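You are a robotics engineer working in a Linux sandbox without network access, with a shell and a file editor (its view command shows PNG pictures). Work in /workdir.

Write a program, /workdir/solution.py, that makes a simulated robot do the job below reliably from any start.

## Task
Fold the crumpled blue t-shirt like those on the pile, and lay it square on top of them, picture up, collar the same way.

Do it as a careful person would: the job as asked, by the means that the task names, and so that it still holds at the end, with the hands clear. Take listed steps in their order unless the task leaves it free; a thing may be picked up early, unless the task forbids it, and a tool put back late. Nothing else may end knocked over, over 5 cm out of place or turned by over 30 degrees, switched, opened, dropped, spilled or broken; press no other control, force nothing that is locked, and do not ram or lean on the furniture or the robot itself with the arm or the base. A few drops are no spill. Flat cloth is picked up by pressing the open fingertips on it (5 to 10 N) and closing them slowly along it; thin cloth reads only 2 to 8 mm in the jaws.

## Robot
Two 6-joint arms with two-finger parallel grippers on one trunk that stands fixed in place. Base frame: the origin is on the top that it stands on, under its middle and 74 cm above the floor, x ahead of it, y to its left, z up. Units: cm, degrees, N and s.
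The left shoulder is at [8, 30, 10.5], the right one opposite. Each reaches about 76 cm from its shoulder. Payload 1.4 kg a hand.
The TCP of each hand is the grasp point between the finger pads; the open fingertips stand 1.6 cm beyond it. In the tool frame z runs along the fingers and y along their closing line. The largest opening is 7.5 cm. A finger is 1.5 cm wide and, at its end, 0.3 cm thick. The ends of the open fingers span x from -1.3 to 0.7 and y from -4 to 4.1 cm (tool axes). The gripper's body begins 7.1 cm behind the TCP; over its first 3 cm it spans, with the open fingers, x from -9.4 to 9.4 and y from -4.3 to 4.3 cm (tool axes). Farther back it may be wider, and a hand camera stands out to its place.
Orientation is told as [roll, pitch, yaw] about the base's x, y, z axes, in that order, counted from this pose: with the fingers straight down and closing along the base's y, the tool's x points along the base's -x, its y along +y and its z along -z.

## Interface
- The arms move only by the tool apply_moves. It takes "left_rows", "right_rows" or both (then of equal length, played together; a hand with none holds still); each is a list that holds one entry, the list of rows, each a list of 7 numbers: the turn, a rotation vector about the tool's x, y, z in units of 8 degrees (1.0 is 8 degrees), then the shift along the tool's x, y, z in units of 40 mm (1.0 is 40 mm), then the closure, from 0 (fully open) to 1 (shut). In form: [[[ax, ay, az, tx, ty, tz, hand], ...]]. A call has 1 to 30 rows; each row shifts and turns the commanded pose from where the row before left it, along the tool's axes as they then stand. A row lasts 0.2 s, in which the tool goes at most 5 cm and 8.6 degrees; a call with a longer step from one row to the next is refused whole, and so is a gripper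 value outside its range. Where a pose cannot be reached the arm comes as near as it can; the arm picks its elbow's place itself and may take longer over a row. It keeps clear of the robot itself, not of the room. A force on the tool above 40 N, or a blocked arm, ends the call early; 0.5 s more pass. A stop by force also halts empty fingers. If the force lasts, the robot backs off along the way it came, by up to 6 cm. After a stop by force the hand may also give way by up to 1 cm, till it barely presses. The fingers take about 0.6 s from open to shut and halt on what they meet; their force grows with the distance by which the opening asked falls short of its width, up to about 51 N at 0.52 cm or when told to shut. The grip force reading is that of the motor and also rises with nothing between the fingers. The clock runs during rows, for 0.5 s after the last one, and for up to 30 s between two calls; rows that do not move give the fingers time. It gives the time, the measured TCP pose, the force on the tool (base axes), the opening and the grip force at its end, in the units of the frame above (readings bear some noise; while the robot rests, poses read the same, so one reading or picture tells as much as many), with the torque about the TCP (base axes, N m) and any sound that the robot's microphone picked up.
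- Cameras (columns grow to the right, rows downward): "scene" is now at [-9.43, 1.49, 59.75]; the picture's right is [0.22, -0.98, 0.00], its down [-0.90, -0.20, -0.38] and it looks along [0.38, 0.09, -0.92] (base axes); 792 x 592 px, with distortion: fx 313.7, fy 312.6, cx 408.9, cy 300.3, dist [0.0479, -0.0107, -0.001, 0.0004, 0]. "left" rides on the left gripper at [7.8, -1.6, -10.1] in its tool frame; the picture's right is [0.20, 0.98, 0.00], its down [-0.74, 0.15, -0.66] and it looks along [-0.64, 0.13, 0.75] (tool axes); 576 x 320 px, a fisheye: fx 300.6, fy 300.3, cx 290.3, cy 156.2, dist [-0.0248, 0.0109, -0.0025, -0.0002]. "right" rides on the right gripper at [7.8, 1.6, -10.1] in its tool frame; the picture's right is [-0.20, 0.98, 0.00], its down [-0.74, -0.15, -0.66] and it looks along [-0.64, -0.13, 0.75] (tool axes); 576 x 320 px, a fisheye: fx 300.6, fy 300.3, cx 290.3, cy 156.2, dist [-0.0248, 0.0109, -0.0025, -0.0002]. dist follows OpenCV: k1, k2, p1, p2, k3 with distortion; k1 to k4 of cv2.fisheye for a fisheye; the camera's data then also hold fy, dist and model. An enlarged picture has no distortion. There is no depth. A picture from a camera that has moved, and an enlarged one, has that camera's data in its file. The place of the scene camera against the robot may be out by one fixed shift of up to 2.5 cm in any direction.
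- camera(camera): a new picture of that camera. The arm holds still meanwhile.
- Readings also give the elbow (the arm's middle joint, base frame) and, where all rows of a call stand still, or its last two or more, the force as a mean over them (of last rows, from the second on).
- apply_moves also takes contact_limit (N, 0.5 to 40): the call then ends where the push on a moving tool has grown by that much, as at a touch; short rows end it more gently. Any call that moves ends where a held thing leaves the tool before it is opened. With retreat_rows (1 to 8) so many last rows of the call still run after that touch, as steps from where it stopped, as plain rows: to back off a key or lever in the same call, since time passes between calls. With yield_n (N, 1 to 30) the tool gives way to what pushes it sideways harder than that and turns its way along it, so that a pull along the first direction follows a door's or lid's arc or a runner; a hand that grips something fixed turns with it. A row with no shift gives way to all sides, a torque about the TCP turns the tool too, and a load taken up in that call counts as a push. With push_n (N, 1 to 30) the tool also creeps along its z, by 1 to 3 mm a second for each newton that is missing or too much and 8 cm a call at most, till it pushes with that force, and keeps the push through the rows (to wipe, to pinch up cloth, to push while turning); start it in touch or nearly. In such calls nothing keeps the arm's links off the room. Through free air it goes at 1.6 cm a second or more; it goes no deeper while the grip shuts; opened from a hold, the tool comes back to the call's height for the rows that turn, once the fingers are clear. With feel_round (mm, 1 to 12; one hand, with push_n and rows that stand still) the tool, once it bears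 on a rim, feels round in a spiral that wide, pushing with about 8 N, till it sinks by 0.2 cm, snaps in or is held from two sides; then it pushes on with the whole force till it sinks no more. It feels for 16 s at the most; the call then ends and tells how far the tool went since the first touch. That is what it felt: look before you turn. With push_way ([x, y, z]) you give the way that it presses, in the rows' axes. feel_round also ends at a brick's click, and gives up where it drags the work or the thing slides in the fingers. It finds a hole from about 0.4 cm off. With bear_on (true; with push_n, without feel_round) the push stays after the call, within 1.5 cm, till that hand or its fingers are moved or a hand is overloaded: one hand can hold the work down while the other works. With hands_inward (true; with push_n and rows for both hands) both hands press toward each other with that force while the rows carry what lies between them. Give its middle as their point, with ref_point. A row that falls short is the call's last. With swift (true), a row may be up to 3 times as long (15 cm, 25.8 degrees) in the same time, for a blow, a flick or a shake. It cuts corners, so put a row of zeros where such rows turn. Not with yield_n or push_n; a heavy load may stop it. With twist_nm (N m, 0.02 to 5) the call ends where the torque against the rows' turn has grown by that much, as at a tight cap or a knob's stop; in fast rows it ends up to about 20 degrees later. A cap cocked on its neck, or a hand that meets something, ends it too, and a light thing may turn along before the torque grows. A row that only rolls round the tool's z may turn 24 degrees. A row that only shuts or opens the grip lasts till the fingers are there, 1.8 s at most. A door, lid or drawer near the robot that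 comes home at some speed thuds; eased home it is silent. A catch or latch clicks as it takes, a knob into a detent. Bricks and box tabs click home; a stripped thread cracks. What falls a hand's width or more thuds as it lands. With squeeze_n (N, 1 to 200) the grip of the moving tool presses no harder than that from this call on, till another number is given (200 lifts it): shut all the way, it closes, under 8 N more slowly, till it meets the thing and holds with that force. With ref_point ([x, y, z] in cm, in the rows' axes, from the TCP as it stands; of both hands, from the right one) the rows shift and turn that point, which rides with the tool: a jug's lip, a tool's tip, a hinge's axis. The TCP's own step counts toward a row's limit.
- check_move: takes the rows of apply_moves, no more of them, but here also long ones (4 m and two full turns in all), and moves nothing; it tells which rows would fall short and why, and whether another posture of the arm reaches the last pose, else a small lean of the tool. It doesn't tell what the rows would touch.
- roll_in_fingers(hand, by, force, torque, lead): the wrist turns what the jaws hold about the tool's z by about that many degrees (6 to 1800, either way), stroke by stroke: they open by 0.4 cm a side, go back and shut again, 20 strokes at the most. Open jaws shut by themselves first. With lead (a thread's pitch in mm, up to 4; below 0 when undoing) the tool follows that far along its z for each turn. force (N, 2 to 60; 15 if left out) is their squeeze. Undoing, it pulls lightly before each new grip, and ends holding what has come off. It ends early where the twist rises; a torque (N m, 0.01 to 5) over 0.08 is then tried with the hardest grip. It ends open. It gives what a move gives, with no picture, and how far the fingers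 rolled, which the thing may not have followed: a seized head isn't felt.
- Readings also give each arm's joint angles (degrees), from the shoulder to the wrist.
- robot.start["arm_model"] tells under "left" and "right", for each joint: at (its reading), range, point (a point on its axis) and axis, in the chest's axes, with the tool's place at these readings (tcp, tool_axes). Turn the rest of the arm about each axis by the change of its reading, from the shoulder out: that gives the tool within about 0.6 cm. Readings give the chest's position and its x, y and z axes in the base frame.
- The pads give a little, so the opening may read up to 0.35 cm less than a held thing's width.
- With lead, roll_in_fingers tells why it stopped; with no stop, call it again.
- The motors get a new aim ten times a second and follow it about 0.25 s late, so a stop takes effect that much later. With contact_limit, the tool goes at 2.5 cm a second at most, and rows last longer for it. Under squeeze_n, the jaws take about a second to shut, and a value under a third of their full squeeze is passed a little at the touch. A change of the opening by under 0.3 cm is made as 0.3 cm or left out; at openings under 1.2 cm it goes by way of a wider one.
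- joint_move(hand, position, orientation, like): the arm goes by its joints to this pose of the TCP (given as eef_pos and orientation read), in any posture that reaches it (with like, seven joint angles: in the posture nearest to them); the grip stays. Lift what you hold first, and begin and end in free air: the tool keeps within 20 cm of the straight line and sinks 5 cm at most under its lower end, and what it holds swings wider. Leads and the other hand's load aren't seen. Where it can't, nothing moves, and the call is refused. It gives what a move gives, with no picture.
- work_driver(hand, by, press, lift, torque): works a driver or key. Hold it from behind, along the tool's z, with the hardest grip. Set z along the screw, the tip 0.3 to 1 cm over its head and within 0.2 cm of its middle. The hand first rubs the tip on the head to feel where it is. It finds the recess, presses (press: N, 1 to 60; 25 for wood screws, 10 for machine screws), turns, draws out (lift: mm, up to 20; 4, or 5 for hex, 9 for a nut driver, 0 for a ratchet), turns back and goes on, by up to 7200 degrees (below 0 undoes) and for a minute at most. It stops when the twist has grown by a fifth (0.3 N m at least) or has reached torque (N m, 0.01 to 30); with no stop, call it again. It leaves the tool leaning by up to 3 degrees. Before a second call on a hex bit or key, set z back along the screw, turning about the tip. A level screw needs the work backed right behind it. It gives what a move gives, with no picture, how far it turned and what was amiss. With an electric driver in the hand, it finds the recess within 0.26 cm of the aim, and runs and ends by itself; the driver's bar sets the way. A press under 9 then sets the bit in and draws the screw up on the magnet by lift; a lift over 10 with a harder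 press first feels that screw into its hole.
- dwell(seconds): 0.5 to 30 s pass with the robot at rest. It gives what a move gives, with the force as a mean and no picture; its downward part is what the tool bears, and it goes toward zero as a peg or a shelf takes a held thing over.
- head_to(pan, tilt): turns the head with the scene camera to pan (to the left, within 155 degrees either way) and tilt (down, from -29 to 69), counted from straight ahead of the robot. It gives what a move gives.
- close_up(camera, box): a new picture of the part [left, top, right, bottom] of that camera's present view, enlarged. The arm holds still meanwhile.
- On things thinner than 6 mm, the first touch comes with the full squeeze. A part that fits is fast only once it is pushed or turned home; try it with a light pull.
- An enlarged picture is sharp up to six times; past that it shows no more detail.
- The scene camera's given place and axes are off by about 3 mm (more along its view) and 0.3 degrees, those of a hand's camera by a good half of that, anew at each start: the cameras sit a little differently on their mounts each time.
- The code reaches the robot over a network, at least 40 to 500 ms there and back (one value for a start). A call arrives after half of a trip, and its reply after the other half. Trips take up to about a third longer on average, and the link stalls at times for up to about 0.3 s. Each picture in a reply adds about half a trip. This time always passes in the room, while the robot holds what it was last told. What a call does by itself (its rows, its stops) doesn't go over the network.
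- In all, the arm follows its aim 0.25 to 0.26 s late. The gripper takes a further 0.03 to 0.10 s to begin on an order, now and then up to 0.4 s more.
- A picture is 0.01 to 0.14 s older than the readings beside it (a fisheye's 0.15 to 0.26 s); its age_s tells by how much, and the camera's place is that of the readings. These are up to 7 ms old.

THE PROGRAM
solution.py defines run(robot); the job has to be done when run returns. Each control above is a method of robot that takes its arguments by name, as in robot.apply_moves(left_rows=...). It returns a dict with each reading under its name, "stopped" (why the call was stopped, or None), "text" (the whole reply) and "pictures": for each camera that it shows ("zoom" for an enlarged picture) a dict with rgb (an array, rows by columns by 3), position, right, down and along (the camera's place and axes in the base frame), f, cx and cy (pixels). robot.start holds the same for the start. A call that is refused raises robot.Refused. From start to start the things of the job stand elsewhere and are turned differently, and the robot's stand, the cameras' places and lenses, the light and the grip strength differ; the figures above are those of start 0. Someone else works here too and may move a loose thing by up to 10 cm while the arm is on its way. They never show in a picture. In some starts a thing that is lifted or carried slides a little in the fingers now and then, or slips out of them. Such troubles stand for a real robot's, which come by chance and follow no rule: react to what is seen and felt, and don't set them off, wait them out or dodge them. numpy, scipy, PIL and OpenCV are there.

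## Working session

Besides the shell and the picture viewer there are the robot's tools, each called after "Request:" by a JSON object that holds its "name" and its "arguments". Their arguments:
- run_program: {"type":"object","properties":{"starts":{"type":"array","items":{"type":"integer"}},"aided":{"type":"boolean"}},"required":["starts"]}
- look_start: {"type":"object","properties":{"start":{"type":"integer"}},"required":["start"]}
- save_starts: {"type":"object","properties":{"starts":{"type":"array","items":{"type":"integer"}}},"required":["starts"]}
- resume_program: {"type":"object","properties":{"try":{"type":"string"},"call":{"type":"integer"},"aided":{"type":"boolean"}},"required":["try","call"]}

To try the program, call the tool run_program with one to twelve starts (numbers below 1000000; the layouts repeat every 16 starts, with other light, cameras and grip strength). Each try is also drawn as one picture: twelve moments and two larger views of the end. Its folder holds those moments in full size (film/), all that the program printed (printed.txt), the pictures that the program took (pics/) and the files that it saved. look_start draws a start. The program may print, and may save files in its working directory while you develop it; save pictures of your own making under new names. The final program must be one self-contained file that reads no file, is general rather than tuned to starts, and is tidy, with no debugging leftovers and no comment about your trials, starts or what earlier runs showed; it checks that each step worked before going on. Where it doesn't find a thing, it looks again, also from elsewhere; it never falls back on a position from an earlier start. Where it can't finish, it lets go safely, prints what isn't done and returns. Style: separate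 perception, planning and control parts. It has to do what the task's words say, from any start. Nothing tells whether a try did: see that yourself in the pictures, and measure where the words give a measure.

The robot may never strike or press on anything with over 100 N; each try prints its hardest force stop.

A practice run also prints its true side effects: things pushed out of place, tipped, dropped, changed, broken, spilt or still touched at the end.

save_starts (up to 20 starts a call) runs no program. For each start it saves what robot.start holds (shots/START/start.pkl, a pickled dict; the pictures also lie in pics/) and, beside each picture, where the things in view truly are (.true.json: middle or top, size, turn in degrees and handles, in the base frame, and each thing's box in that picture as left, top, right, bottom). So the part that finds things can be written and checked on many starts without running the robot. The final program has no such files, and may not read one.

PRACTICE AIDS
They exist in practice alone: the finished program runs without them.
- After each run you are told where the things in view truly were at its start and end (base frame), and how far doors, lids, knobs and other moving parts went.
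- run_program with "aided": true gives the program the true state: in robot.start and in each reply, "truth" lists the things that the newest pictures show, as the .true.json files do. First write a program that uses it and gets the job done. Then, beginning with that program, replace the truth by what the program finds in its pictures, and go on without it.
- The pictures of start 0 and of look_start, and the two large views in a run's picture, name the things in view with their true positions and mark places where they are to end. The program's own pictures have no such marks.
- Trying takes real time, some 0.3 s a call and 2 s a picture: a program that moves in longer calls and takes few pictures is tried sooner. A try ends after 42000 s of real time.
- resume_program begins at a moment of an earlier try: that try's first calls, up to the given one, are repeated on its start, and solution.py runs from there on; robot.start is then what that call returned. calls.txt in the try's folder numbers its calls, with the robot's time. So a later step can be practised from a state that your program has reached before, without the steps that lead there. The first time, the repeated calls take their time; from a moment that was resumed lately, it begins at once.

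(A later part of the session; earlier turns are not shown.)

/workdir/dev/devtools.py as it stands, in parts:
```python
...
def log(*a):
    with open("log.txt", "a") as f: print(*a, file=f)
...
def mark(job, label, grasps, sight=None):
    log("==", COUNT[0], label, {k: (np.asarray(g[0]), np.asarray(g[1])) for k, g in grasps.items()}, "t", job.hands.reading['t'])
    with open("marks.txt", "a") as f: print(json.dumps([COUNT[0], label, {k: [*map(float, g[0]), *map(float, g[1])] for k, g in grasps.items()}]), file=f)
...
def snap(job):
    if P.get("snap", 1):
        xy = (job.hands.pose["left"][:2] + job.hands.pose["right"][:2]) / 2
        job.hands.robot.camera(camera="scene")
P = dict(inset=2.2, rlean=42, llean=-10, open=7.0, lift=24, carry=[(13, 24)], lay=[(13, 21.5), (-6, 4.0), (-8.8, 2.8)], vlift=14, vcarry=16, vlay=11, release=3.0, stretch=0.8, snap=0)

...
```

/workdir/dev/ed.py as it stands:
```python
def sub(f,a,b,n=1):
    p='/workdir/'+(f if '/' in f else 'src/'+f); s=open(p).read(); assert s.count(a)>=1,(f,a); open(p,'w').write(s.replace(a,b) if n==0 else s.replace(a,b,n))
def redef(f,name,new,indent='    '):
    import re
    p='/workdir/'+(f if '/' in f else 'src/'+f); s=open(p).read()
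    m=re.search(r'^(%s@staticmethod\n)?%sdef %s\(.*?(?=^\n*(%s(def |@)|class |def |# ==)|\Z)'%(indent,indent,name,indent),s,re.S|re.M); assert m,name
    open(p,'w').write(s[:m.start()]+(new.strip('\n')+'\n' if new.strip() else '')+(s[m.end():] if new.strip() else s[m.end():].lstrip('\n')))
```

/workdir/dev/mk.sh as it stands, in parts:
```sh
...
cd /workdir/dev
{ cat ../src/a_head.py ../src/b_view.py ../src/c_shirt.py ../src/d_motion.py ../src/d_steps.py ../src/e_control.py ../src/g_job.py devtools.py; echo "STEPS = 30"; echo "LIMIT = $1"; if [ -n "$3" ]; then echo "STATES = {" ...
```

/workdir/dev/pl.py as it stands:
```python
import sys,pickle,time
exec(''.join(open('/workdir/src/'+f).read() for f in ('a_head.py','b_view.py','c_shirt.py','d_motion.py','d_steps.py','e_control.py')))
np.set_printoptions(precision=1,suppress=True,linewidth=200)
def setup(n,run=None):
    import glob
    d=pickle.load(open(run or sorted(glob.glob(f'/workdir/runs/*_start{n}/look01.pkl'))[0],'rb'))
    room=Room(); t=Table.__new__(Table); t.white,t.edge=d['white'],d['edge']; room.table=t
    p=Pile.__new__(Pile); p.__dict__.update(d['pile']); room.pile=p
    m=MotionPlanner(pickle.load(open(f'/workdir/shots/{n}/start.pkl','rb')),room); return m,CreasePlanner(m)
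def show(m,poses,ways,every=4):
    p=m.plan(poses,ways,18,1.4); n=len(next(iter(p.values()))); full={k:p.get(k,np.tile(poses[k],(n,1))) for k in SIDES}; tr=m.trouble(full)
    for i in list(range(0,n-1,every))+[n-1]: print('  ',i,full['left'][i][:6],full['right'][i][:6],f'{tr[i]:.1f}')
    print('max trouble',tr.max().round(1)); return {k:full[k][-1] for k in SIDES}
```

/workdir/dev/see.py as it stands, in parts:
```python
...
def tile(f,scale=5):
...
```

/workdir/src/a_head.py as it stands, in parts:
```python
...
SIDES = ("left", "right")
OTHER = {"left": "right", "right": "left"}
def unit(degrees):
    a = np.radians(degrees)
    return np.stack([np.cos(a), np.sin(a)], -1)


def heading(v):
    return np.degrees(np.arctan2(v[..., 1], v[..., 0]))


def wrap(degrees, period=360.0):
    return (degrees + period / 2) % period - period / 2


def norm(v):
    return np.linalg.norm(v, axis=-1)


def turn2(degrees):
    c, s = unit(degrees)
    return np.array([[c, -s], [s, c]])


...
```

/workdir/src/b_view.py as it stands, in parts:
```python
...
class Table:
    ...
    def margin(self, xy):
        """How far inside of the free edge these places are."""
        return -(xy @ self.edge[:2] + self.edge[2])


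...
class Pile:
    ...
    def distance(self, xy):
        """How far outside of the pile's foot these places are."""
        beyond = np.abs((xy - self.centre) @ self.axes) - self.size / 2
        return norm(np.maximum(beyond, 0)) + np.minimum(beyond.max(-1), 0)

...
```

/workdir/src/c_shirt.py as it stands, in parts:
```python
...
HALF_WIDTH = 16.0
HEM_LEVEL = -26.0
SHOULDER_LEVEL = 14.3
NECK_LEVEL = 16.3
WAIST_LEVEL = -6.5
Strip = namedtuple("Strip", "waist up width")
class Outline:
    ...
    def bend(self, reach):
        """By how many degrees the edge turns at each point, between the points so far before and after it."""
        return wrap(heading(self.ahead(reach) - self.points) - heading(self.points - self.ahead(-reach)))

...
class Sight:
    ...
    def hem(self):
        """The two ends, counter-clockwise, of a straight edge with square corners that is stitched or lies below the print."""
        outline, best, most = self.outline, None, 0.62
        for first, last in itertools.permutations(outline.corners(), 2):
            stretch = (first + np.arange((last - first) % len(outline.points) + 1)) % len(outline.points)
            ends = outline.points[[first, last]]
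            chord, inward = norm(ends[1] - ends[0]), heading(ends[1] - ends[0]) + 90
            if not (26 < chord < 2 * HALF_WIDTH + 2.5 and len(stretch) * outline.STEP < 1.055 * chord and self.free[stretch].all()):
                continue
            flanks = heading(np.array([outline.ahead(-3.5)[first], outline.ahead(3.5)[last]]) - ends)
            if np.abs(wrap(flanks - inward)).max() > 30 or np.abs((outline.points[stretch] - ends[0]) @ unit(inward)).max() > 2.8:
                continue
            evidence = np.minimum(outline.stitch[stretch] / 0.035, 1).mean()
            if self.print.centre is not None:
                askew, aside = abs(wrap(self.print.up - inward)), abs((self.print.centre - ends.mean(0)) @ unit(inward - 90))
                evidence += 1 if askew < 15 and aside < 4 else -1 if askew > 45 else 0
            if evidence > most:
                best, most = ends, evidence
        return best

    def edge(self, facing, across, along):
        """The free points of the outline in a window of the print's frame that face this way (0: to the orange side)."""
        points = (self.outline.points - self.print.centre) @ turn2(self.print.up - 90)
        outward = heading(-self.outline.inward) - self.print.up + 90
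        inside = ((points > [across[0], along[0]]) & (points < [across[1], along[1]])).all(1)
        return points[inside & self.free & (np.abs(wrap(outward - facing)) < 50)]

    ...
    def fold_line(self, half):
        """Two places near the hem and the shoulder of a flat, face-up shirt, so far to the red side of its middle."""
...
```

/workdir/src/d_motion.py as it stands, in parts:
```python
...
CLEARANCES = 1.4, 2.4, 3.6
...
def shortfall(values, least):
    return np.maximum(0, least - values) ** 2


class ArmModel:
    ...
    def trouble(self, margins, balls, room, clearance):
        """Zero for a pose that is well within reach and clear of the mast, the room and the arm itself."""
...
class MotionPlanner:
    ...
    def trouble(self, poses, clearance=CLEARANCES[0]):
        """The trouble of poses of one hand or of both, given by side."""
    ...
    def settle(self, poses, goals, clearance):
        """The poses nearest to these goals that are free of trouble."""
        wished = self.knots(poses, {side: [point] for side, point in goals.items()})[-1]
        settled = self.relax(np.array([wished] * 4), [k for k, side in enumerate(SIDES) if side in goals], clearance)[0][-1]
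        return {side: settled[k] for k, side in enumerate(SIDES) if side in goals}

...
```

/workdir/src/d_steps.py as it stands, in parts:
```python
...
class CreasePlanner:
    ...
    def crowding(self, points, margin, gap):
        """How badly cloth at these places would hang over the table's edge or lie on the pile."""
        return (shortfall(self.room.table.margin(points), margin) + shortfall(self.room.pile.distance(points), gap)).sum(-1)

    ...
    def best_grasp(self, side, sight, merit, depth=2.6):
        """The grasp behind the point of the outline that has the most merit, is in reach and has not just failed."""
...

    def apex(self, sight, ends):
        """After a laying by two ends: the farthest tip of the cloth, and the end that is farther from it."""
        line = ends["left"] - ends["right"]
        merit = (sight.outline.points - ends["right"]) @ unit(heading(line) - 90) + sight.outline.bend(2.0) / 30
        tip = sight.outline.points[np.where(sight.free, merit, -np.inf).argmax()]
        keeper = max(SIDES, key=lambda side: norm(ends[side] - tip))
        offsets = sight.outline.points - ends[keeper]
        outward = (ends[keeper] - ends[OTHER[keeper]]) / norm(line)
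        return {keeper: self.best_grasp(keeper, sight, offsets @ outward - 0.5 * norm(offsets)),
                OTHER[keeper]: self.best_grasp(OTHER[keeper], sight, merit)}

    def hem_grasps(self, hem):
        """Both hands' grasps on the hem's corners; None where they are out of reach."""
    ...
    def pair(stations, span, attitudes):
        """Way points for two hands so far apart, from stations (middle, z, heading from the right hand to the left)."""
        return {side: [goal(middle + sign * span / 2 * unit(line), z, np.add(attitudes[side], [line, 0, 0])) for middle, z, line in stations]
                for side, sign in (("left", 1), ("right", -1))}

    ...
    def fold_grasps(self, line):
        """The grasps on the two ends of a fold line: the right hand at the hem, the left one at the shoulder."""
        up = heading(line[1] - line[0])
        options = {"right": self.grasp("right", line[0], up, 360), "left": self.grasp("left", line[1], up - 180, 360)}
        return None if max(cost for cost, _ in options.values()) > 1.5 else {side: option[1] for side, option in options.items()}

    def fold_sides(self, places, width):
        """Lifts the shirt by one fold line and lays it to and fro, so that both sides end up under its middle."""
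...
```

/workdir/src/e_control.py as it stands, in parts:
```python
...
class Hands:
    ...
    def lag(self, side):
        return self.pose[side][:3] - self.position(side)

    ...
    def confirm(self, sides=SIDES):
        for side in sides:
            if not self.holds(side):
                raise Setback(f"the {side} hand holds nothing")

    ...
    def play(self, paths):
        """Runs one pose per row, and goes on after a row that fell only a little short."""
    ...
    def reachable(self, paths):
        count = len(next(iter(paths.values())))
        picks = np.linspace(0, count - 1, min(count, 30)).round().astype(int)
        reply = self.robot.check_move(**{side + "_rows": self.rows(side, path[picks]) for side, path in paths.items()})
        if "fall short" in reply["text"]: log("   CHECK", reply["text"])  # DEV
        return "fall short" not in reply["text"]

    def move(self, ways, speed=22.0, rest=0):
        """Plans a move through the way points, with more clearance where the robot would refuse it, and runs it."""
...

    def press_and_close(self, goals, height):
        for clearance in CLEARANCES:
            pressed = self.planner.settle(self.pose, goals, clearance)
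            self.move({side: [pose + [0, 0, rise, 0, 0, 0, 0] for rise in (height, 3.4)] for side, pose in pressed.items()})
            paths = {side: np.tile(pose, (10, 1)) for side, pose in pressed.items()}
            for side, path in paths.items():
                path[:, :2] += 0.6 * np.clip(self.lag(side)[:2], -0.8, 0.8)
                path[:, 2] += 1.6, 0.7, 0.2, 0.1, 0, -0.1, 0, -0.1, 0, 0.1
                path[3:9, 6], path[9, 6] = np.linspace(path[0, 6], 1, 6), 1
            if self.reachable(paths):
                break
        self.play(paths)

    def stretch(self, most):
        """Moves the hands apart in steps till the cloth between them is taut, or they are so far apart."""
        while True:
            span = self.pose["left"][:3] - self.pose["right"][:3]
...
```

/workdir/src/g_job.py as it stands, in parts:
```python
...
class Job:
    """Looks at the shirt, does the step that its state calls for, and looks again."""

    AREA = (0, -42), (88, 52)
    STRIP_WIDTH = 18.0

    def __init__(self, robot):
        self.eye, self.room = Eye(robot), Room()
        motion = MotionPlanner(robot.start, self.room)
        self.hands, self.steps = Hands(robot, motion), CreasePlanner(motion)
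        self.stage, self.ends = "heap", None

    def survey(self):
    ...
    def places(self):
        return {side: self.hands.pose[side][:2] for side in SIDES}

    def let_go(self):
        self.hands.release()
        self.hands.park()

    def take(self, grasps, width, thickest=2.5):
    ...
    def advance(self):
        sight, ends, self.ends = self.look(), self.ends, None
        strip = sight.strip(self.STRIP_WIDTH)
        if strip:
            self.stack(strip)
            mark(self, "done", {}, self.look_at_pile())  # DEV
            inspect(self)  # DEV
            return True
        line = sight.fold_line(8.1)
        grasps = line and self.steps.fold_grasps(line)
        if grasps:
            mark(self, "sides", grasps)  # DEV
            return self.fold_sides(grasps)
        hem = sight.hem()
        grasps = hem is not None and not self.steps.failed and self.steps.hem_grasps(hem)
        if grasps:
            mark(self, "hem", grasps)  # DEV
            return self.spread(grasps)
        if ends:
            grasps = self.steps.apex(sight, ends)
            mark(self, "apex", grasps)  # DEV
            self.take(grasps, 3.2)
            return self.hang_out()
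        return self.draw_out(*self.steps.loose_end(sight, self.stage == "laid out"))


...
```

View /workdir/pics/t.png

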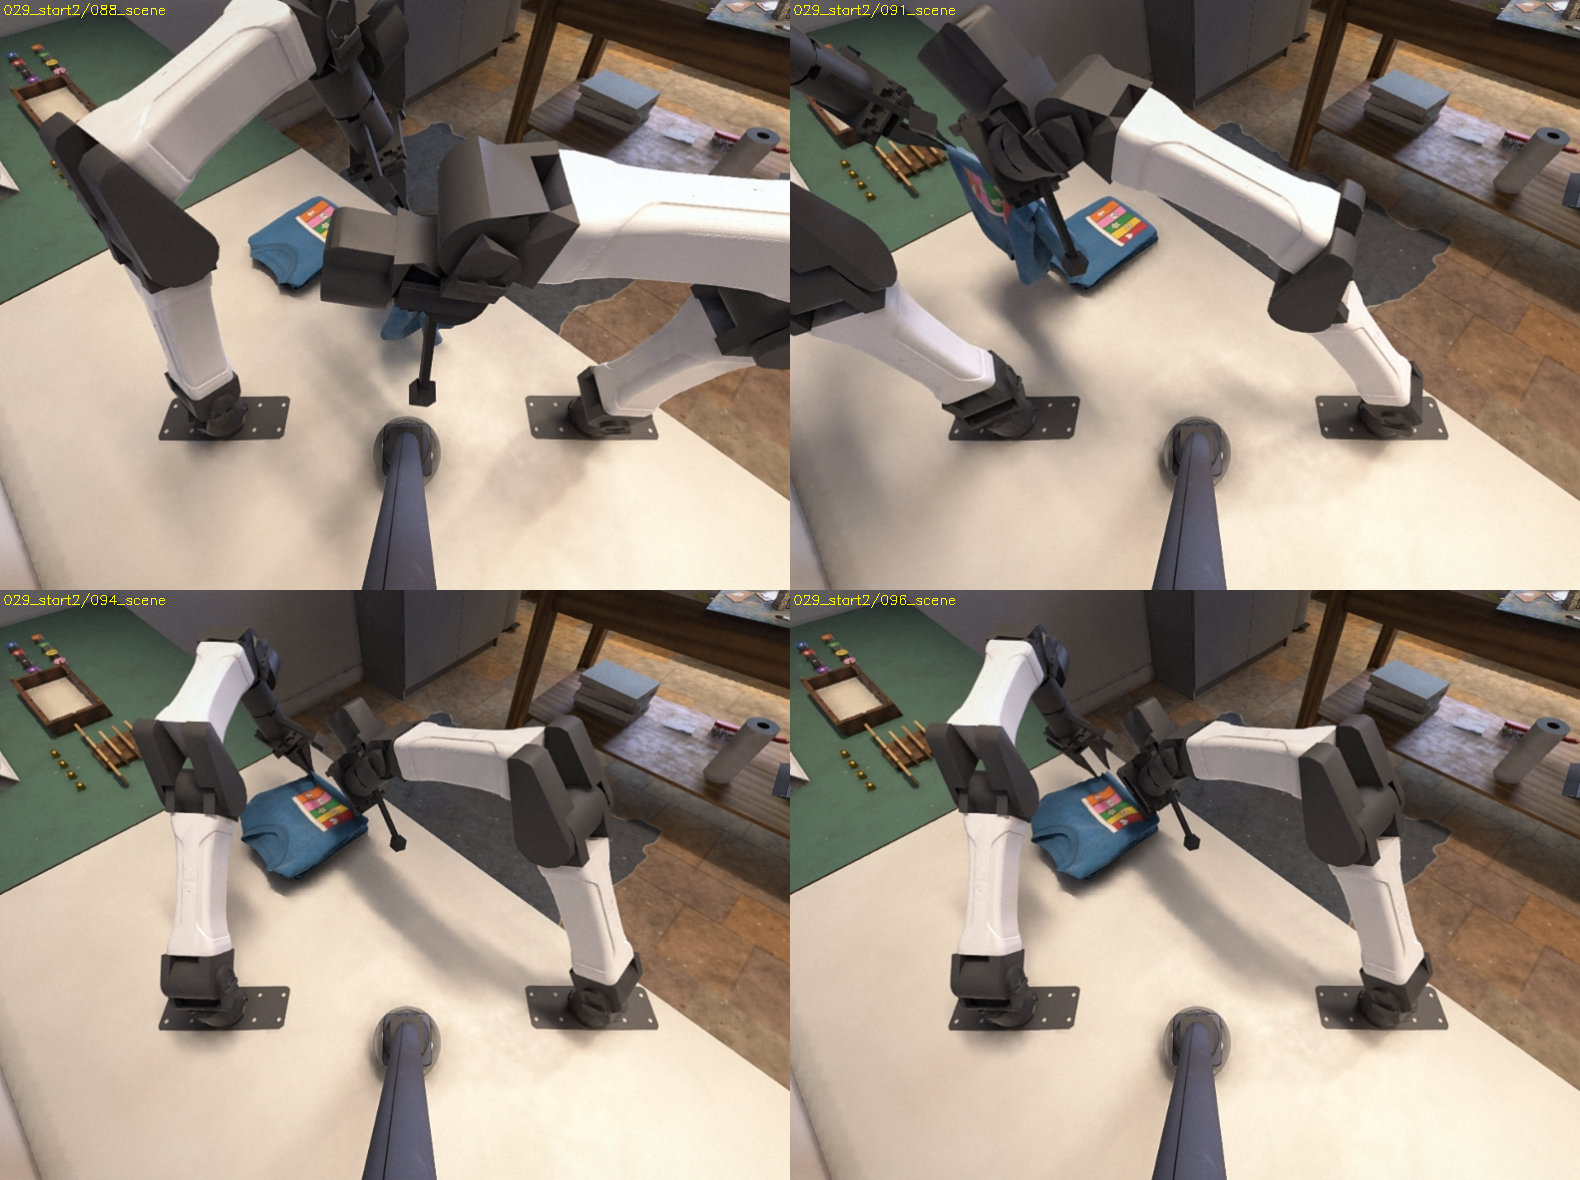

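```bash
cd /workdir; python3 dev/zoom.py 4 9 8 -26 42 28 030_start1:7 030_start3:5 030_start4:5 030_start9:6 030_start10:7 030_start11:6 030_start12:6 030_start14:6; grep -A8 "sides" runs/030_start4/log.txt | cut -c1-200 | head -24
```

```text
== 4 sides {'right': (array([ 24.6, -18.5]), array([88.4,  0. ,  0. ])), 'left': (array([25.6, 18.3]), array([-91.6,   0. ,   0. ]))} t 79.9
[press_and_close>move] t=84.4 w=779 | l [25.5 18.1  3. ] e[-0.1 -0.2  0.4] a[-92   0   0] F0.5 w4.38 | r [ 24.7 -18.3   2.9] e[0.1 0.3 0.3] a[88  0  0] F1.6 w4.56 
      H[[19.7,-19.3,0.7],[38.2,-12.0,-13.1]] S[[48.3,10.0,4.3],[15.7,14.9,1.3]] N[35.9,21.7,0.7] open 0.72 top 5.5
[pinch>press_and_close] t=87.1 w=810 | l [25.5 18.4  0.2] e[-0.1  0.   1. ] a[-92   0   0] F8.6 w0.4 | r [ 24.7 -18.6   0.2] e[0.2 0.1 0.9] a[88  0  0] F9.7 w0.4 
      H[[20.9,-20.1,0.2],[37.5,-13.5,-12.1]] S[[48.0,9.9,4.1],[15.6,15.3,1.0]] N[34.6,21.2,1.1] open 0.7 top 5.5
[fold_sides>move] t=91.5 w=854 | l [28.5 20.9 34. ] e[-0.  -0.3 -0.5] a[-97   9  43] F-1.1 w0.36 | r [ 26.5 -15.4  34.2] e[-0.   0.2 -0.3] a[ 92  15 -43] F-2.6 w0.36 
      H[[26.2,-17.0,29.8],[27.6,-17.5,14.2]] S[[32.6,12.3,2.9],[24.6,17.3,22.8]] N[29.9,23.3,26.3] open 0.19 top 35.9
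   audit trouble 0.6 at row 23 of 24
[fold_sides>move] t=97.2 w=911 | l [17.7 21.4  1.4] e[ 0.1 -0.3  0.3] a[-112   -4   19] F0.3 w0.36 | r [ 15.8 -14.8   1.5] e[0.2 0.2 0.4] a[ 84  -8 -25] F1.7 w0.36 
      H[[17.9,-16.8,0.8],[30.9,-17.4,0.2]] S[[31.4,12.3,0.1],[27.9,17.4,1.3]] N[26.4,24.1,0.2] open 0.5 top 3.5
[let_go>release] t=103.1 w=966 | l [17.6 21.7  1.2] e[ 0.  -0.1 -0.2] a[-112   -4   19] F-1.0 w3.48 | r [ 15.8 -15.1   1.4] e[ 0.2 -0.   0. ] a[ 84  -8 -25] F-0.5 w3.48 
      H[[18.1,-16.8,1.1],[30.9,-17.4,0.2]] S[[31.4,12.3,0.1],[28.0,17.4,1.2]] N[26.6,24.1,0.2] open 0.51 top 3.4
   audit trouble 0.7 at row 0 of 19
[park>move] t=107.9 w=975 | l [25.4 29.  20.3] e[-0.1 -0.2 -0.2] a[ 0 20  0] F-2.5 w3.88 | r [ 25.3 -29.2  20.2] e[-0.1 -0.1 -0.3] a[ 0 20  0] F-0.9 w3.88 
      H[[18.1,-16.8,1.1],[30.9,-17.4,0.2]] S[[31.4,12.3,0.1],[28.0,17.4,1.2]] N[26.6,24.1,0.2] open 0.51 top 3.4
   strip [-8.8  8.8] -0.6052868564417171 -26.087959649322993 16.750379679431305 1.3334652586545435
== 5 strip {'right': (array([18.6,  2.2]), array([-2.7, 42. ,  0. ])), 'left': (array([31.8,  1.6]), array([ -2.7, -10. ,   0. ]))} t 107.9
```

View /workdir/pics/t.png

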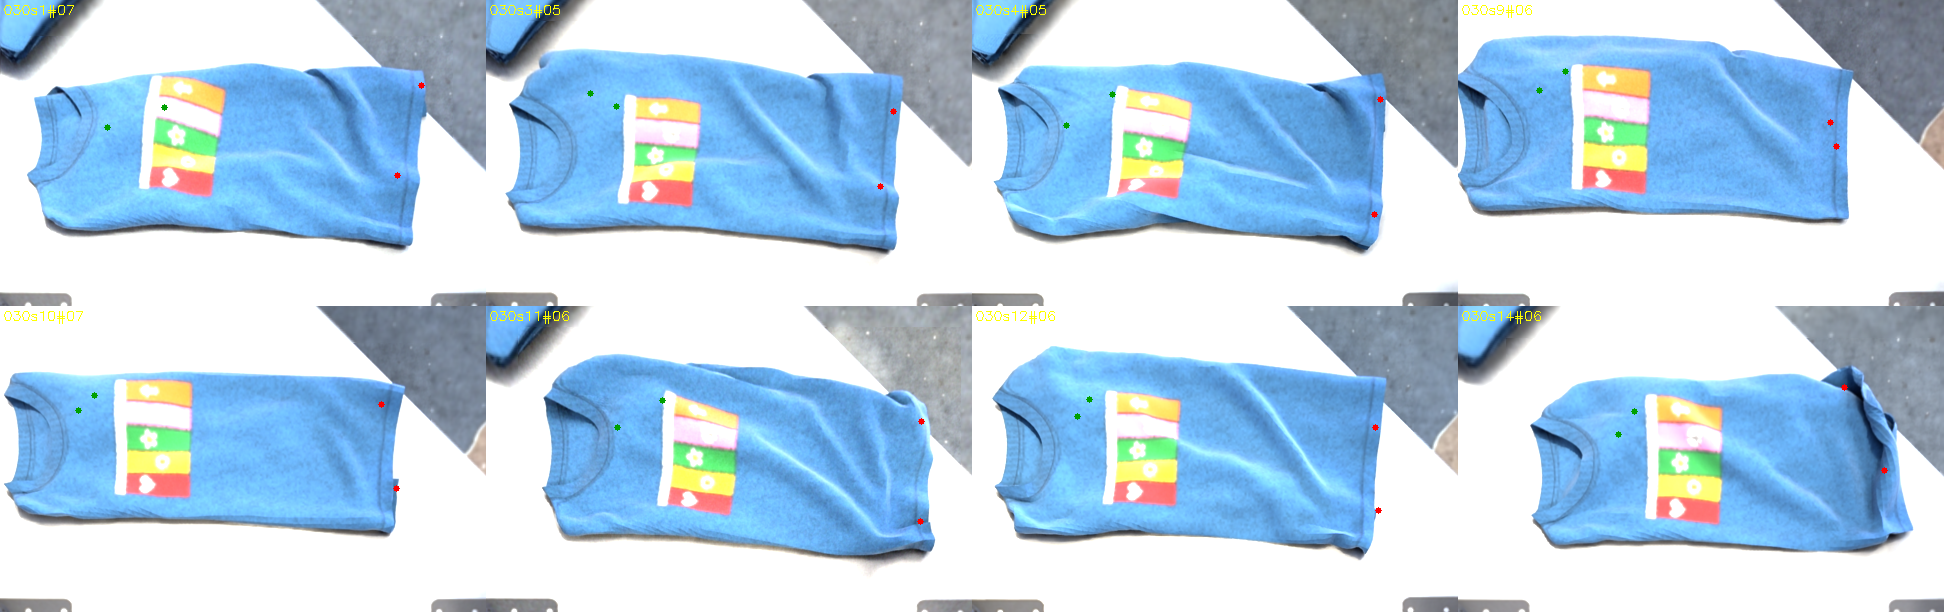

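```bash
cd /workdir; cp -r src src_030; cat > /tmp/e.py <<'EOF'
exec(open('/workdir/dev/ed.py').read())
sub('c_shirt.py','self.outline, None, 0.62','self.outline, None, 0.47')
sub('c_shirt.py','< 1.055 * chord','< 1.085 * chord')
sub('c_shirt.py','.max() > 30 or np.abs((outline.points[stretch] - ends[0]) @ unit(inward)).max() > 2.8','.max() > 28 or np.abs((outline.points[stretch] - ends[0]) @ unit(inward)).max() > 3.6')
s=open('/workdir/src/c_shirt.py').read()
s=s[:s.index('    def edge(self')]+'''

class Figure:
    """A shirt that lies face up, measured in the frame of its print: across (toward the orange stripe) and toward the collar."""

    def __init__(self, sight):
        self.sight, self.origin, self.up = sight, sight.print.centre, sight.print.up
        self.near = self.far = None
        folds = [self.edge(facing, across, (HEM_LEVEL + 2, 10)) for facing, across in ((180, (-12.5, -6)), (0, (6, 12.5)))]
        folds = [fold for fold in itertools.takewhile(lambda fold: len(fold) > 90, folds)]
        if folds:
            self.up -= np.degrees(np.arctan(np.mean([np.polyfit(fold[:, 1], fold[:, 0], 1)[0] for fold in folds])))
            self.near = np.median(self.edge(180, (-13.5, -5), (HEM_LEVEL + 2, 10))[:, 0])
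        if len(folds) == 2:
            self.far = np.median(self.edge(0, (5, 13.5), (HEM_LEVEL + 2, 10))[:, 0])

    def points(self):
        return (self.sight.outline.points - self.origin) @ turn2(self.up - 90)

    def place(self, across, along):
        return self.origin + turn2(self.up - 90) @ [across, along]

    def edge(self, facing, across, along):
        """The free points of the outline in a window that face this way (0: to the orange side)."""
        points, outward = self.points(), heading(-self.sight.outline.inward) - self.up + 90
        inside = ((points > [across[0], along[0]]) & (points < [across[1], along[1]])).all(1)
        return points[inside & self.sight.free & (np.abs(wrap(outward - facing)) < 50)]

    def line(self, at_hem, at_shoulder):
        """The ends of a fold line, just inside of the hem and of the shoulder, so far across; None if the hem is not there."""
        hem = self.edge(-90, (at_hem - 4, at_hem + 3), (HEM_LEVEL - 3, HEM_LEVEL + 3))
        shoulder = self.edge(90 - 20 * np.sign(at_shoulder), (at_shoulder - 1, at_shoulder + 1), (SHOULDER_LEVEL - 2.5, SHOULDER_LEVEL + 2.5))
        if len(hem) < 8:
            return None
        top = np.median(shoulder[:, 1]) if len(shoulder) > 3 else SHOULDER_LEVEL - 0.5
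        return self.place(at_hem, np.median(hem[:, 1]) + 2.0), self.place(at_shoulder, top - 1.6)

    def red_line(self, half):
        """The line for the first fold of a flat shirt, so far from its middle."""
        side = self.edge(180, (-HALF_WIDTH - 4, -HALF_WIDTH + 3.5), (HEM_LEVEL + 2, HEM_LEVEL + 14))
        if self.near is not None or len(side) < 20:
            return None
        return self.line((np.percentile(side[:, 0], 20) + HALF_WIDTH) / 2 - half, -half)

    def orange_line(self, width):
        """The line for the second fold, so far from the first."""
        if self.near is None or self.far is not None or self.points()[:, 0].min() < self.near - 2:
            return None
        return self.line(self.near + width, self.near + width)

    def strip(self, width):
        """The waist, heading and width of a shirt whose sides are both neatly folded under; else None."""
        if self.far is None:
            return None
        points, middle = self.points(), (self.near + self.far) / 2
        hem, neck = np.median(points[(points[:, 1] < -15) & (np.abs(points[:, 0] - middle) < 6), 1]), points[:, 1].max()
        sticking_out = max(points[:, 0].max() - self.far, self.near - points[:, 0].min(), hem - points[:, 1].min())
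        log("   strip", np.array([self.near, self.far, hem, neck, sticking_out]))  # DEV
        if abs(self.far - self.near - width) > 2.5 or abs(middle) > 2 or sticking_out > 2 or abs(neck - hem - NECK_LEVEL + HEM_LEVEL) > 3:
            return None
        return Strip(self.place(middle, WAIST_LEVEL), self.up, self.far - self.near)
'''
s=s.replace('        return best\n\n\n\nclass Figure','        return best\n\n\nclass Figure')
open('/workdir/src/c_shirt.py','w').write(s)

redef('d_steps.py','apex','''
    def apex(self, sight, ends):
        """After a laying by two ends: one of them, and the corner of the lower edge that is farthest from it."""
        points, line = sight.outline.points, ends["left"] - ends["right"]
        depth = (points - ends["right"]) @ unit(heading(line) - 90)
        lower = np.minimum(depth - 0.7 * depth[sight.free].max(), 0)
        merits = {side: norm(points - ends[side]) + 0.5 * depth + 4 * lower + sight.outline.bend(2.0) / 30 for side in SIDES}
        keeper = max(SIDES, key=lambda side: merits[side][sight.free].max())
        offsets, outward = points - ends[keeper], (ends[keeper] - ends[OTHER[keeper]]) / norm(line)
        return {keeper: self.best_grasp(keeper, sight, offsets @ outward - 0.5 * norm(offsets)),
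                OTHER[keeper]: self.best_grasp(OTHER[keeper], sight, merits[keeper])}
''')
redef('d_steps.py','fold_sides','''
    def strip_place(self, span, width):
        """Where the first fold of a strip has the most room: its middle and its heading."""
        bases = np.array([model.base for model in self.motion.models.values()])

        def cost(place):
            hem, up = np.array(place[:2]), place[2]
            marks = hem + np.array([[width, 0], [width, 40], [width - 3, 42], [0, 2], [0, 39]]) @ turn2(up - 90).T
            cramped = shortfall(norm(marks[3:, None] - bases), 14).sum() + shortfall(marks[3:, 0], 12).sum()
            return self.crowding(marks[:3], 0.3, 1) + cramped + (hem[0] - 16) ** 2 / 12 + (up - 90) ** 2 / 60

        *hem, up = min(itertools.product(np.arange(10, 20, 0.5), np.arange(-24, -10, 0.5), (84, 87, 90, 93)), key=cost)
        return hem + (2 + span / 2) * unit(up), up

    def tuck(self, places, width, first):
        """Lifts a fold line in over the shirt till its side hangs, and lays it outward so that the side ends up underneath."""
        span, middle = norm(places["left"] - places["right"]), (places["left"] + places["right"]) / 2
        line = heading(places["left"] - places["right"])
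        edge, up = self.strip_place(span, width) if first else (middle, line)
        inward, tilt = unit(up + (-90 if first else 90)), 20 * first
        attitudes = {"left": (-180, 0, tilt), "right": (0, 0, -tilt)}
        stations = [(edge + s * inward, z, up) for s, z in (P["tuck1"] if first else P["tuck2"])]
        halfway = (middle + stations[0][0]) / 2, 0.7 * stations[0][1], line
        return self.pair([halfway, stations[0]], span, attitudes), self.pair(stations[1:], span + P["tstretch"], attitudes)
''')
redef('e_control.py','press_and_close','''
    def press_and_close(self, goals, height):
        for clearance in CLEARANCES:
            pressed = self.planner.settle(self.pose, goals, clearance)
            self.move({side: [pose + [0, 0, rise, 0, 0, 0, 0] for rise in (height, 3.4)] for side, pose in pressed.items()})
            turning = int(max(norm(pose[3:6] - self.pose[side][3:6]) for side, pose in pressed.items()) / 6)
            paths = {side: np.tile(pose, (10, 1)) for side, pose in pressed.items()}
            for side, path in paths.items():
                path[:, :2] += 0.6 * np.clip(self.lag(side)[:2], -0.8, 0.8)
                path[:, 2] += 1.6, 0.7, 0.2, 0.1, 0, -0.1, 0, -0.1, 0, 0.1
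                path[3:9, 6], path[9, 6] = np.linspace(path[0, 6], 1, 6), 1
                paths[side] = np.vstack([np.linspace(self.pose[side], path[0], turning + 2)[1:-1], path])
            if self.reachable(paths):
                break
        self.play(paths)
''')
redef('g_job.py','fold_sides','''
    def tuck(self, grasps, first):
        self.take(grasps, P["topen"])
        hang, lay = self.steps.tuck({side: xy for side, (xy, _) in grasps.items()}, self.STRIP_WIDTH, first)
        self.hands.move(hang, speed=14, rest=2)
        snap(self)  # DEV
        self.hands.confirm()
        self.hands.move(lay, speed=10)
        self.let_go()
''')
sub('g_job.py','''        strip = sight.strip(self.STRIP_WIDTH)
''','''        figure = sight.print.whole and Figure(sight)
        strip = figure and figure.strip(self.STRIP_WIDTH)
''')
sub('g_job.py','''        line = sight.fold_line(8.1)
        grasps = line and self.steps.fold_grasps(line)
        if grasps:
            mark(self, "sides", grasps)  # DEV
            return self.fold_sides(grasps)
''','''        line = figure and (figure.red_line(self.STRIP_WIDTH / 2 - P["bulge"]) or figure.orange_line(self.STRIP_WIDTH - P["bulge"]))
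        grasps = line and self.steps.fold_grasps(line)
        if grasps:
            mark(self, "tuck", grasps)  # DEV
            return self.tuck(grasps, figure.near is None)
''')
sub('g_job.py','STRIP_WIDTH = 18.0','STRIP_WIDTH = 17.4')
sub('dev/devtools.py','P = dict(inset','P = dict(bulge=0.8, topen=4.0, tstretch=0.3, tuck1=[(18, 16.5), (8.5, 6.5), (3.5, 2.2), (0.5, 1.1)], tuck2=[(13.5, 15.5), (7, 6.3), (2.5, 2.4), (0, 1.2)], inset')
EOF
python3 /tmp/e.py; cat > /tmp/t.py <<'EOF'
exec(open('/workdir/dev/pl.py').read())
exec([l for l in open('/workdir/dev/devtools.py') if l.startswith('P = ')][0])
for n in (2,4,9):
    m,st=setup(n)
    edge,up=st.strip_place(36.8,17.4); print(n,'edge',edge,up)
    for first in (True,False):
        mid=np.array([25,0.]) if first else edge+16.6*unit(up-90)
        pl={'left':mid+18.4*unit(up),'right':mid-18.4*unit(up)}
        g=st.fold_grasps((pl['right'],pl['left'])); print(g, m.room.table.margin(pl['right']), m.room.pile.distance(pl['left']))
        poses={k:np.r_[g[k][0],-0.8,g[k][1],1] for k in SIDES}
        h,l=st.tuck(pl,17.4,first)
        poses=show(m,poses,h,50); show(m,poses,l,50)
EOF
python3 /tmp/t.py; grep -n "" runs/030_start4/calls.txt | sed -n 38,52p | cut -c1-120
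```

```text
2 edge [13.   0.4] 90
{'right': (array([ 25. , -18.4]), array([90.,  0.,  0.])), 'left': (array([25. , 18.4]), array([-90.,   0.,   0.]))} 4.58907552316867 5.771240363783065
   0 [ 25.2  18.4   0.1 -90.    0.    1.5] [ 25.2 -18.4   0.1  90.    0.   -1.5] 0.0
   7 [ 31.   18.8  16.5 -90.    0.   20. ] [ 31.  -18.   16.5  90.    0.  -20. ] 0.0
max trouble 0.0
   0 [ 30.3  18.8  15.8 -90.2  -0.1  19.9] [ 30.3 -18.   15.8  90.   -0.3 -19.9] 0.0
   16 [ 13.5  18.9   1.1 -75.9 -21.9  20.4] [ 13.5 -18.1   1.1  66.1  -9.9 -20.2] 0.1
max trouble 11.0
{'right': (array([ 29.6, -18. ]), array([90.,  0.,  0.])), 'left': (array([29.6, 18.8]), array([-90.,   0.,   0.]))} 1.591768421951521 2.286388364535844
   0 [ 29.1  18.8   0.  -90.    0.    0. ] [ 29.1 -18.    0.   90.    0.   -0. ] 0.0
   8 [ 16.1  18.8  15.5 -89.7   7.1   6.1] [ 16.1 -18.   15.5  89.9   5.9  -5.9] 0.0
max trouble 0.0
   0 [ 16.7  18.8  14.7 -89.7   6.5   5.5] [ 16.7 -18.   14.7  89.9   5.4  -5.4] 0.0
   7 [ 29.6  18.9   1.2 -90.    0.    0. ] [ 29.6 -18.1   1.2  90.    0.    0. ] 0.0
max trouble 0.0
4 edge [16.6  4.4] 87
{'right': (array([ 24. , -18.4]), array([87.,  0.,  0.])), 'left': (array([26. , 18.4]), array([-93.,   0.,   0.]))} 5.1731768194516725 10.243055552525504
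   0 [ 26.3  18.5   0.1 -93.    0.    1.5] [ 24.4 -18.2   0.1  87.    0.   -1.5] 0.0
   7 [ 35.5  21.8  16.5 -93.    0.   20. ] [ 33.6 -14.9  16.5  87.    0.  -20. ] 0.0
max trouble 0.0
   0 [ 34.8  21.9  15.7 -93.    0.   20. ] [ 32.8 -14.9  15.7  87.   -0.  -20. ] 0.0
   8 [  18.    22.9    1.1 -105.5   -7.6   15.1] [ 16.1 -14.2   1.1  86.4  -3.6 -20. ] 0.2
max trouble 0.2
{'right': (array([ 32.2, -14.9]), array([87.,  0.,  0.])), 'left': (array([34.1, 21.9]), array([-93.,   0.,   0.]))} 1.8693223200244518 2.011874921524024
   0 [ 33.6  21.9   0.  -93.    0.    0. ] [ 31.7 -14.8   0.   87.    0.   -0. ] 0.0
   8 [ 20.6  22.6  15.5 -92.5   4.2   7.5] [ 18.7 -14.2  15.5  87.    2.6  -2.6] 0.0
max trouble 0.0
   0 [ 21.2  22.6  14.7 -92.6   3.8   6.8] [ 19.3 -14.2  14.7  87.    2.4  -2.3] 0.0
   7 [ 34.1  22.    1.2 -93.    0.    0. ] [ 32.2 -15.    1.2  87.    0.    0. ] 0.0
max trouble 0.0
9 edge [18.1  6.4] 87
{'right': (array([ 24. , -18.4]), array([87.,  0.,  0.])), 'left': (array([26. , 18.4]), array([-93.,   0.,   0.]))} 5.183578819319532 20.587094922228356
   0 [ 26.3  18.6   0.  -93.    0.    1.3] [ 24.4 -18.2   0.   87.    0.   -1.3] 0.0
   8 [ 37.   23.8  16.5 -93.    0.   20. ] [ 35.1 -12.9  16.5  87.    0.  -20. ] 0.0
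max trouble 0.0
   0 [ 36.3  23.9  15.8 -93.   -0.   20. ] [ 34.4 -12.9  15.8  87.    0.  -20. ] 0.0
   8 [ 19.5  24.9   1.1 -97.3  -6.9  17.5] [ 17.6 -12.2   1.1  87.    0.  -20. ] 0.1
max trouble 0.1
{'right': (array([ 33.7, -12.9]), array([87.,  0.,  0.])), 'left': (array([35.6, 23.9]), array([-93.,   0.,   0.]))} 2.227472502587588 9.8749437999932
   0 [ 35.1  23.9   0.  -93.    0.    0. ] [ 33.2 -12.8   0.   87.    0.   -0. ] 0.0
   8 [ 22.1  24.6  15.5 -92.6   2.6   7.8] [ 20.2 -12.2  15.5  87.1   1.2  -3.3] 0.0
max trouble 0.0
   0 [ 22.7  24.6  14.7 -92.7   2.4   7.1] [ 20.8 -12.2  14.7  87.1   1.1  -3. ] 0.0
   7 [ 35.6  24.    1.2 -93.    0.    0. ] [ 33.7 -13.    1.2  87.    0.    0. ] 0.0
max trouble 0.0
38:38 53.9 s check_move
39:39 56.5 s apply_moves
40:40 59.1 s check_move
41:41 65.7 s apply_moves
42:42 67.7 s check_move
43:43 74.0 s apply_moves
44:44 75.5 s apply_moves
45:45 75.8 s check_move
46:46 79.9 s apply_moves
47:47 80.0 s close_up
48:48 80.3 s close_up
49:49 80.6 s check_move
50:50 84.4 s apply_moves
51:51 84.5 s check_move
52:52 87.1 s apply_moves
```

```bash
cd /workdir; cat > /tmp/t.py <<'EOF'
exec(open('/workdir/dev/pl.py').read())
exec([l for l in open('/workdir/dev/devtools.py') if l.startswith('P = ')][0])
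for n in (2,):
    m,st=setup(n)
    edge,up=st.strip_place(36.8,17.4); print(n,'edge',edge,up)
    for first in (True,):
        mid=np.array([25,0.]) if first else edge+16.6*unit(up-90)
        pl={'left':mid+18.4*unit(up),'right':mid-18.4*unit(up)}
        g=st.fold_grasps((pl['right'],pl['left']))
        poses={k:np.r_[g[k][0],-0.8,g[k][1],1] for k in SIDES}
        h,l=st.tuck(pl,17.4,first)
        poses=show(m,poses,h,50); show(m,poses,l,1)
    for side,y in (('left',18.9),('right',-18.1)):
      for x in (13.5,14.5,15.5):
        A=np.array([[x,y,1.1,a,l,t,1] for a in range(-180,180,10) for l in range(-40,41,10) for t in range(-30,31,10)],float)
        tr=m.trouble({side:A}); ok=A[tr<0.05]
        print(side,x,[ (a, sorted({(int(p[4]),int(p[5])) for p in ok if p[3]==a and abs(p[4])<=10 })[::3]) for a in np.unique(ok[:,3]) if abs(abs(a)-90)<=40 ])
EOF
python3 /tmp/t.py
```

```text
2 edge [13.   0.4] 90
   0 [ 25.2  18.4   0.1 -90.    0.    1.5] [ 25.2 -18.4   0.1  90.    0.   -1.5] 0.0
   7 [ 31.   18.8  16.5 -90.    0.   20. ] [ 31.  -18.   16.5  90.    0.  -20. ] 0.0
max trouble 0.0
   0 [ 30.3  18.8  15.8 -90.2  -0.1  19.9] [ 30.3 -18.   15.8  90.   -0.3 -19.9] 0.0
   1 [ 28.7  18.8  14.1 -90.6  -0.4  19.7] [ 28.7 -18.   14.1  89.9  -1.1 -19.8] 0.0
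   2 [ 26.4  18.9  11.6 -91.4  -0.7  19.4] [ 26.4 -18.1  11.6  89.3  -2.5 -19.6] 0.0
   3 [ 24.   18.9   9.2 -92.6  -0.9  19. ] [ 24.  -18.1   9.2  88.2  -4.  -19.3] 0.0
   4 [ 21.7  18.9   6.7 -95.   -0.8  18.8] [ 21.7 -18.1   6.7  86.6  -6.7 -18.8] 0.0
   5 [ 19.4  18.9   4.7 -99.8   0.2  18.4] [ 19.4 -18.1   4.7  83.1 -11.6 -18.4] 0.0
   6 [  17.8   18.9    3.4 -105.6    1.3   18. ] [ 17.8 -18.1   3.4  79.  -15.7 -18.3] 0.0
   7 [  16.6   18.9    2.3 -112.6    2.1   17.5] [ 16.6 -18.1   2.3  75.4 -17.6 -19.7] 0.0
   8 [  15.    18.9    1.6 -116.1   -0.5   12.4] [ 15.  -18.1   1.6  70.8 -15.3 -20.1] 0.0
   9 [  14.8   18.9    1.6 -110.4   -3.6   13.5] [ 14.8 -18.1   1.6  70.1 -14.6 -20.1] 2.9
   10 [  14.6   18.9    1.5 -104.6   -6.6   14.7] [ 14.6 -18.1   1.5  69.5 -13.8 -20.1] 7.9
   11 [ 14.3  18.9   1.4 -98.9  -9.7  15.8] [ 14.3 -18.1   1.4  68.8 -13.  -20.1] 11.0
   12 [ 14.1  18.9   1.3 -93.1 -12.7  17. ] [ 14.1 -18.1   1.3  68.1 -12.2 -20.1] 9.9
   13 [ 13.9  18.9   1.3 -87.4 -15.8  18.1] [ 13.9 -18.1   1.3  67.5 -11.5 -20.1] 5.8
   14 [ 13.7  18.9   1.2 -81.6 -18.9  19.3] [ 13.7 -18.1   1.2  66.8 -10.7 -20.2] 1.9
   15 [ 13.6  18.9   1.1 -77.6 -21.   20.1] [ 13.6 -18.1   1.1  66.3 -10.1 -20.2] 0.3
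   16 [ 13.5  18.9   1.1 -75.9 -21.9  20.4] [ 13.5 -18.1   1.1  66.1  -9.9 -20.2] 0.1
max trouble 11.0
left 13.5 [(np.float64(-130.0), [(-10, -30), (-10, 0), (0, -10), (10, -10)]), (np.float64(-120.0), [(-10, -30), (-10, 0), (0, -10), (10, -20)]), (np.float64(-110.0), [(-10, -30), (-10, 0), (0, -10), (10, -20)]), (np.float64(-100.0), [(-10, -30), (0, -30), (10, -30)]), (np.float64(-90.0), [(-10, -30), (0, -30), (10, -20)]), (np.float64(-80.0), [(-10, -30), (10, -30)]), (np.float64(-70.0), [(-10, -30)]), (np.float64(-60.0), [(-10, 20)]), (np.float64(-50.0), [(-10, 10), (0, 20)]), (np.float64(50.0), [(-10, 20), (0, 20), (10, 20)]), (np.float64(60.0), [(-10, 20), (0, 30), (10, 30)]), (np.float64(70.0), [(-10, 30), (10, 20)]), (np.float64(80.0), [(0, 30)])]
left 14.5 [(np.float64(-130.0), [(-10, -30), (-10, 0), (0, -10), (10, -10)]), (np.float64(-120.0), [(-10, -30), (-10, 0), (0, -10), (10, -20)]), (np.float64(-110.0), [(-10, -30), (-10, 0), (0, -10), (10, -20)]), (np.float64(-100.0), [(-10, -30), (-10, 0), (0, -10), (10, -10)]), (np.float64(-90.0), [(-10, -30), (0, -30), (10, -30)]), (np.float64(-80.0), [(-10, -30), (0, -30)]), (np.float64(-70.0), [(-10, -30)]), (np.float64(-60.0), [(-10, -30)]), (np.float64(-50.0), [(-10, 10), (0, 20)]), (np.float64(50.0), [(-10, 10), (0, 10), (10, 10)]), (np.float64(60.0), [(-10, 20), (0, 20), (10, 20)]), (np.float64(70.0), [(-10, 20), (0, 30)]), (np.float64(80.0), [(-10, 30)])]
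left 15.5 [(np.float64(-130.0), [(-10, -30), (-10, 0), (0, -20), (10, -30)]), (np.float64(-120.0), [(-10, -30), (-10, 0), (0, -20), (0, 10), (10, -10)]), (np.float64(-110.0), [(-10, -30), (-10, 0), (0, -10), (10, -20), (10, 10)]), (np.float64(-100.0), [(-10, -30), (-10, 0), (0, -10), (10, -20)]), (np.float64(-90.0), [(-10, -30), (-10, 0), (0, -10), (10, -10)]), (np.float64(-80.0), [(-10, -30), (0, -30), (10, -20)]), (np.float64(-70.0), [(-10, -30), (0, -30)]), (np.float64(-60.0), [(-10, -30), (-10, 30)]), (np.float64(-50.0), [(-10, -30), (-10, 30)]), (np.float64(50.0), [(-10, 10), (0, 10), (10, 10)]), (np.float64(60.0), [(-10, 10), (0, 10), (10, 10)]), (np.float64(70.0), [(-10, 20), (0, 20), (10, 20)]), (np.float64(80.0), [(-10, 20), (0, 30)]), (np.float64(90.0), [(0, 30)])]
right 13.5 [(np.float64(-80.0), [(0, -30)]), (np.float64(-70.0), [(-10, -30), (0, -20)]), (np.float64(-60.0), [(-10, -30), (0, -20), (10, -20)]), (np.float64(-50.0), [(-10, -30), (0, -30), (10, -30)]), (np.float64(50.0), [(-10, -30), (0, -30)]), (np.float64(60.0), [(-10, -30), (0, -30)]), (np.float64(70.0), [(-10, -30), (0, 30)]), (np.float64(80.0), [(-10, 20), (0, 30)]), (np.float64(90.0), [(-10, 10), (0, 20), (10, 30)]), (np.float64(100.0), [(-10, 10), (0, 10), (10, 10)]), (np.float64(110.0), [(-10, 0), (-10, 30), (0, 20), (10, 10)]), (np.float64(120.0), [(-10, 0), (-10, 30), (0, 20), (10, 10)]), (np.float64(130.0), [(-10, -10), (-10, 20), (0, 10), (10, 10)])]
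right 14.5 [(np.float64(-80.0), [(-10, -30)]), (np.float64(-70.0), [(-10, -30), (0, -20)]), (np.float64(-60.0), [(-10, -30), (0, -30), (10, -30)]), (np.float64(-50.0), [(-10, -30), (0, -30), (10, -30)]), (np.float64(50.0), [(-10, -30), (-10, 0), (10, -30)]), (np.float64(60.0), [(-10, -30), (0, -30)]), (np.float64(70.0), [(-10, -30), (0, 30)]), (np.float64(80.0), [(-10, 10), (0, 20)]), (np.float64(90.0), [(-10, 10), (0, 10), (10, 20)]), (np.float64(100.0), [(-10, 0), (-10, 30), (0, 20), (10, 20)]), (np.float64(110.0), [(-10, 0), (-10, 30), (0, 20), (10, 10)]), (np.float64(120.0), [(-10, -10), (-10, 20), (0, 0), (0, 30), (10, 20)]), (np.float64(130.0), [(-10, -10), (-10, 20), (0, 10), (10, 10)])]
right 15.5 [(np.float64(-90.0), [(0, -30)]), (np.float64(-80.0), [(-10, -30), (0, -20)]), (np.float64(-70.0), [(-10, -30), (0, -30), (10, -30)]), (np.float64(-60.0), [(-10, -30), (0, -30), (10, -30), (10, 0)]), (np.float64(-50.0), [(-10, -30), (-10, 0), (0, -10), (10, -10)]), (np.float64(50.0), [(-10, -30), (-10, 0), (0, -20)]), (np.float64(60.0), [(-10, -30), (-10, 20), (0, 30)]), (np.float64(70.0), [(-10, -30), (-10, 30), (10, 30)]), (np.float64(80.0), [(-10, 10), (0, 10), (10, 20)]), (np.float64(90.0), [(-10, 0), (-10, 30), (0, 30), (10, 30)]), (np.float64(100.0), [(-10, 0), (-10, 30), (0, 20), (10, 10)]), (np.float64(110.0), [(-10, -10), (-10, 20), (0, 0), (0, 30), (10, 10)]), (np.float64(120.0), [(-10, -10), (-10, 20), (0, 0), (0, 30), (10, 10)]), (np.float64(130.0), [(-10, -20), (-10, 10), (0, -10), (0, 20), (10, 10)])]
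```

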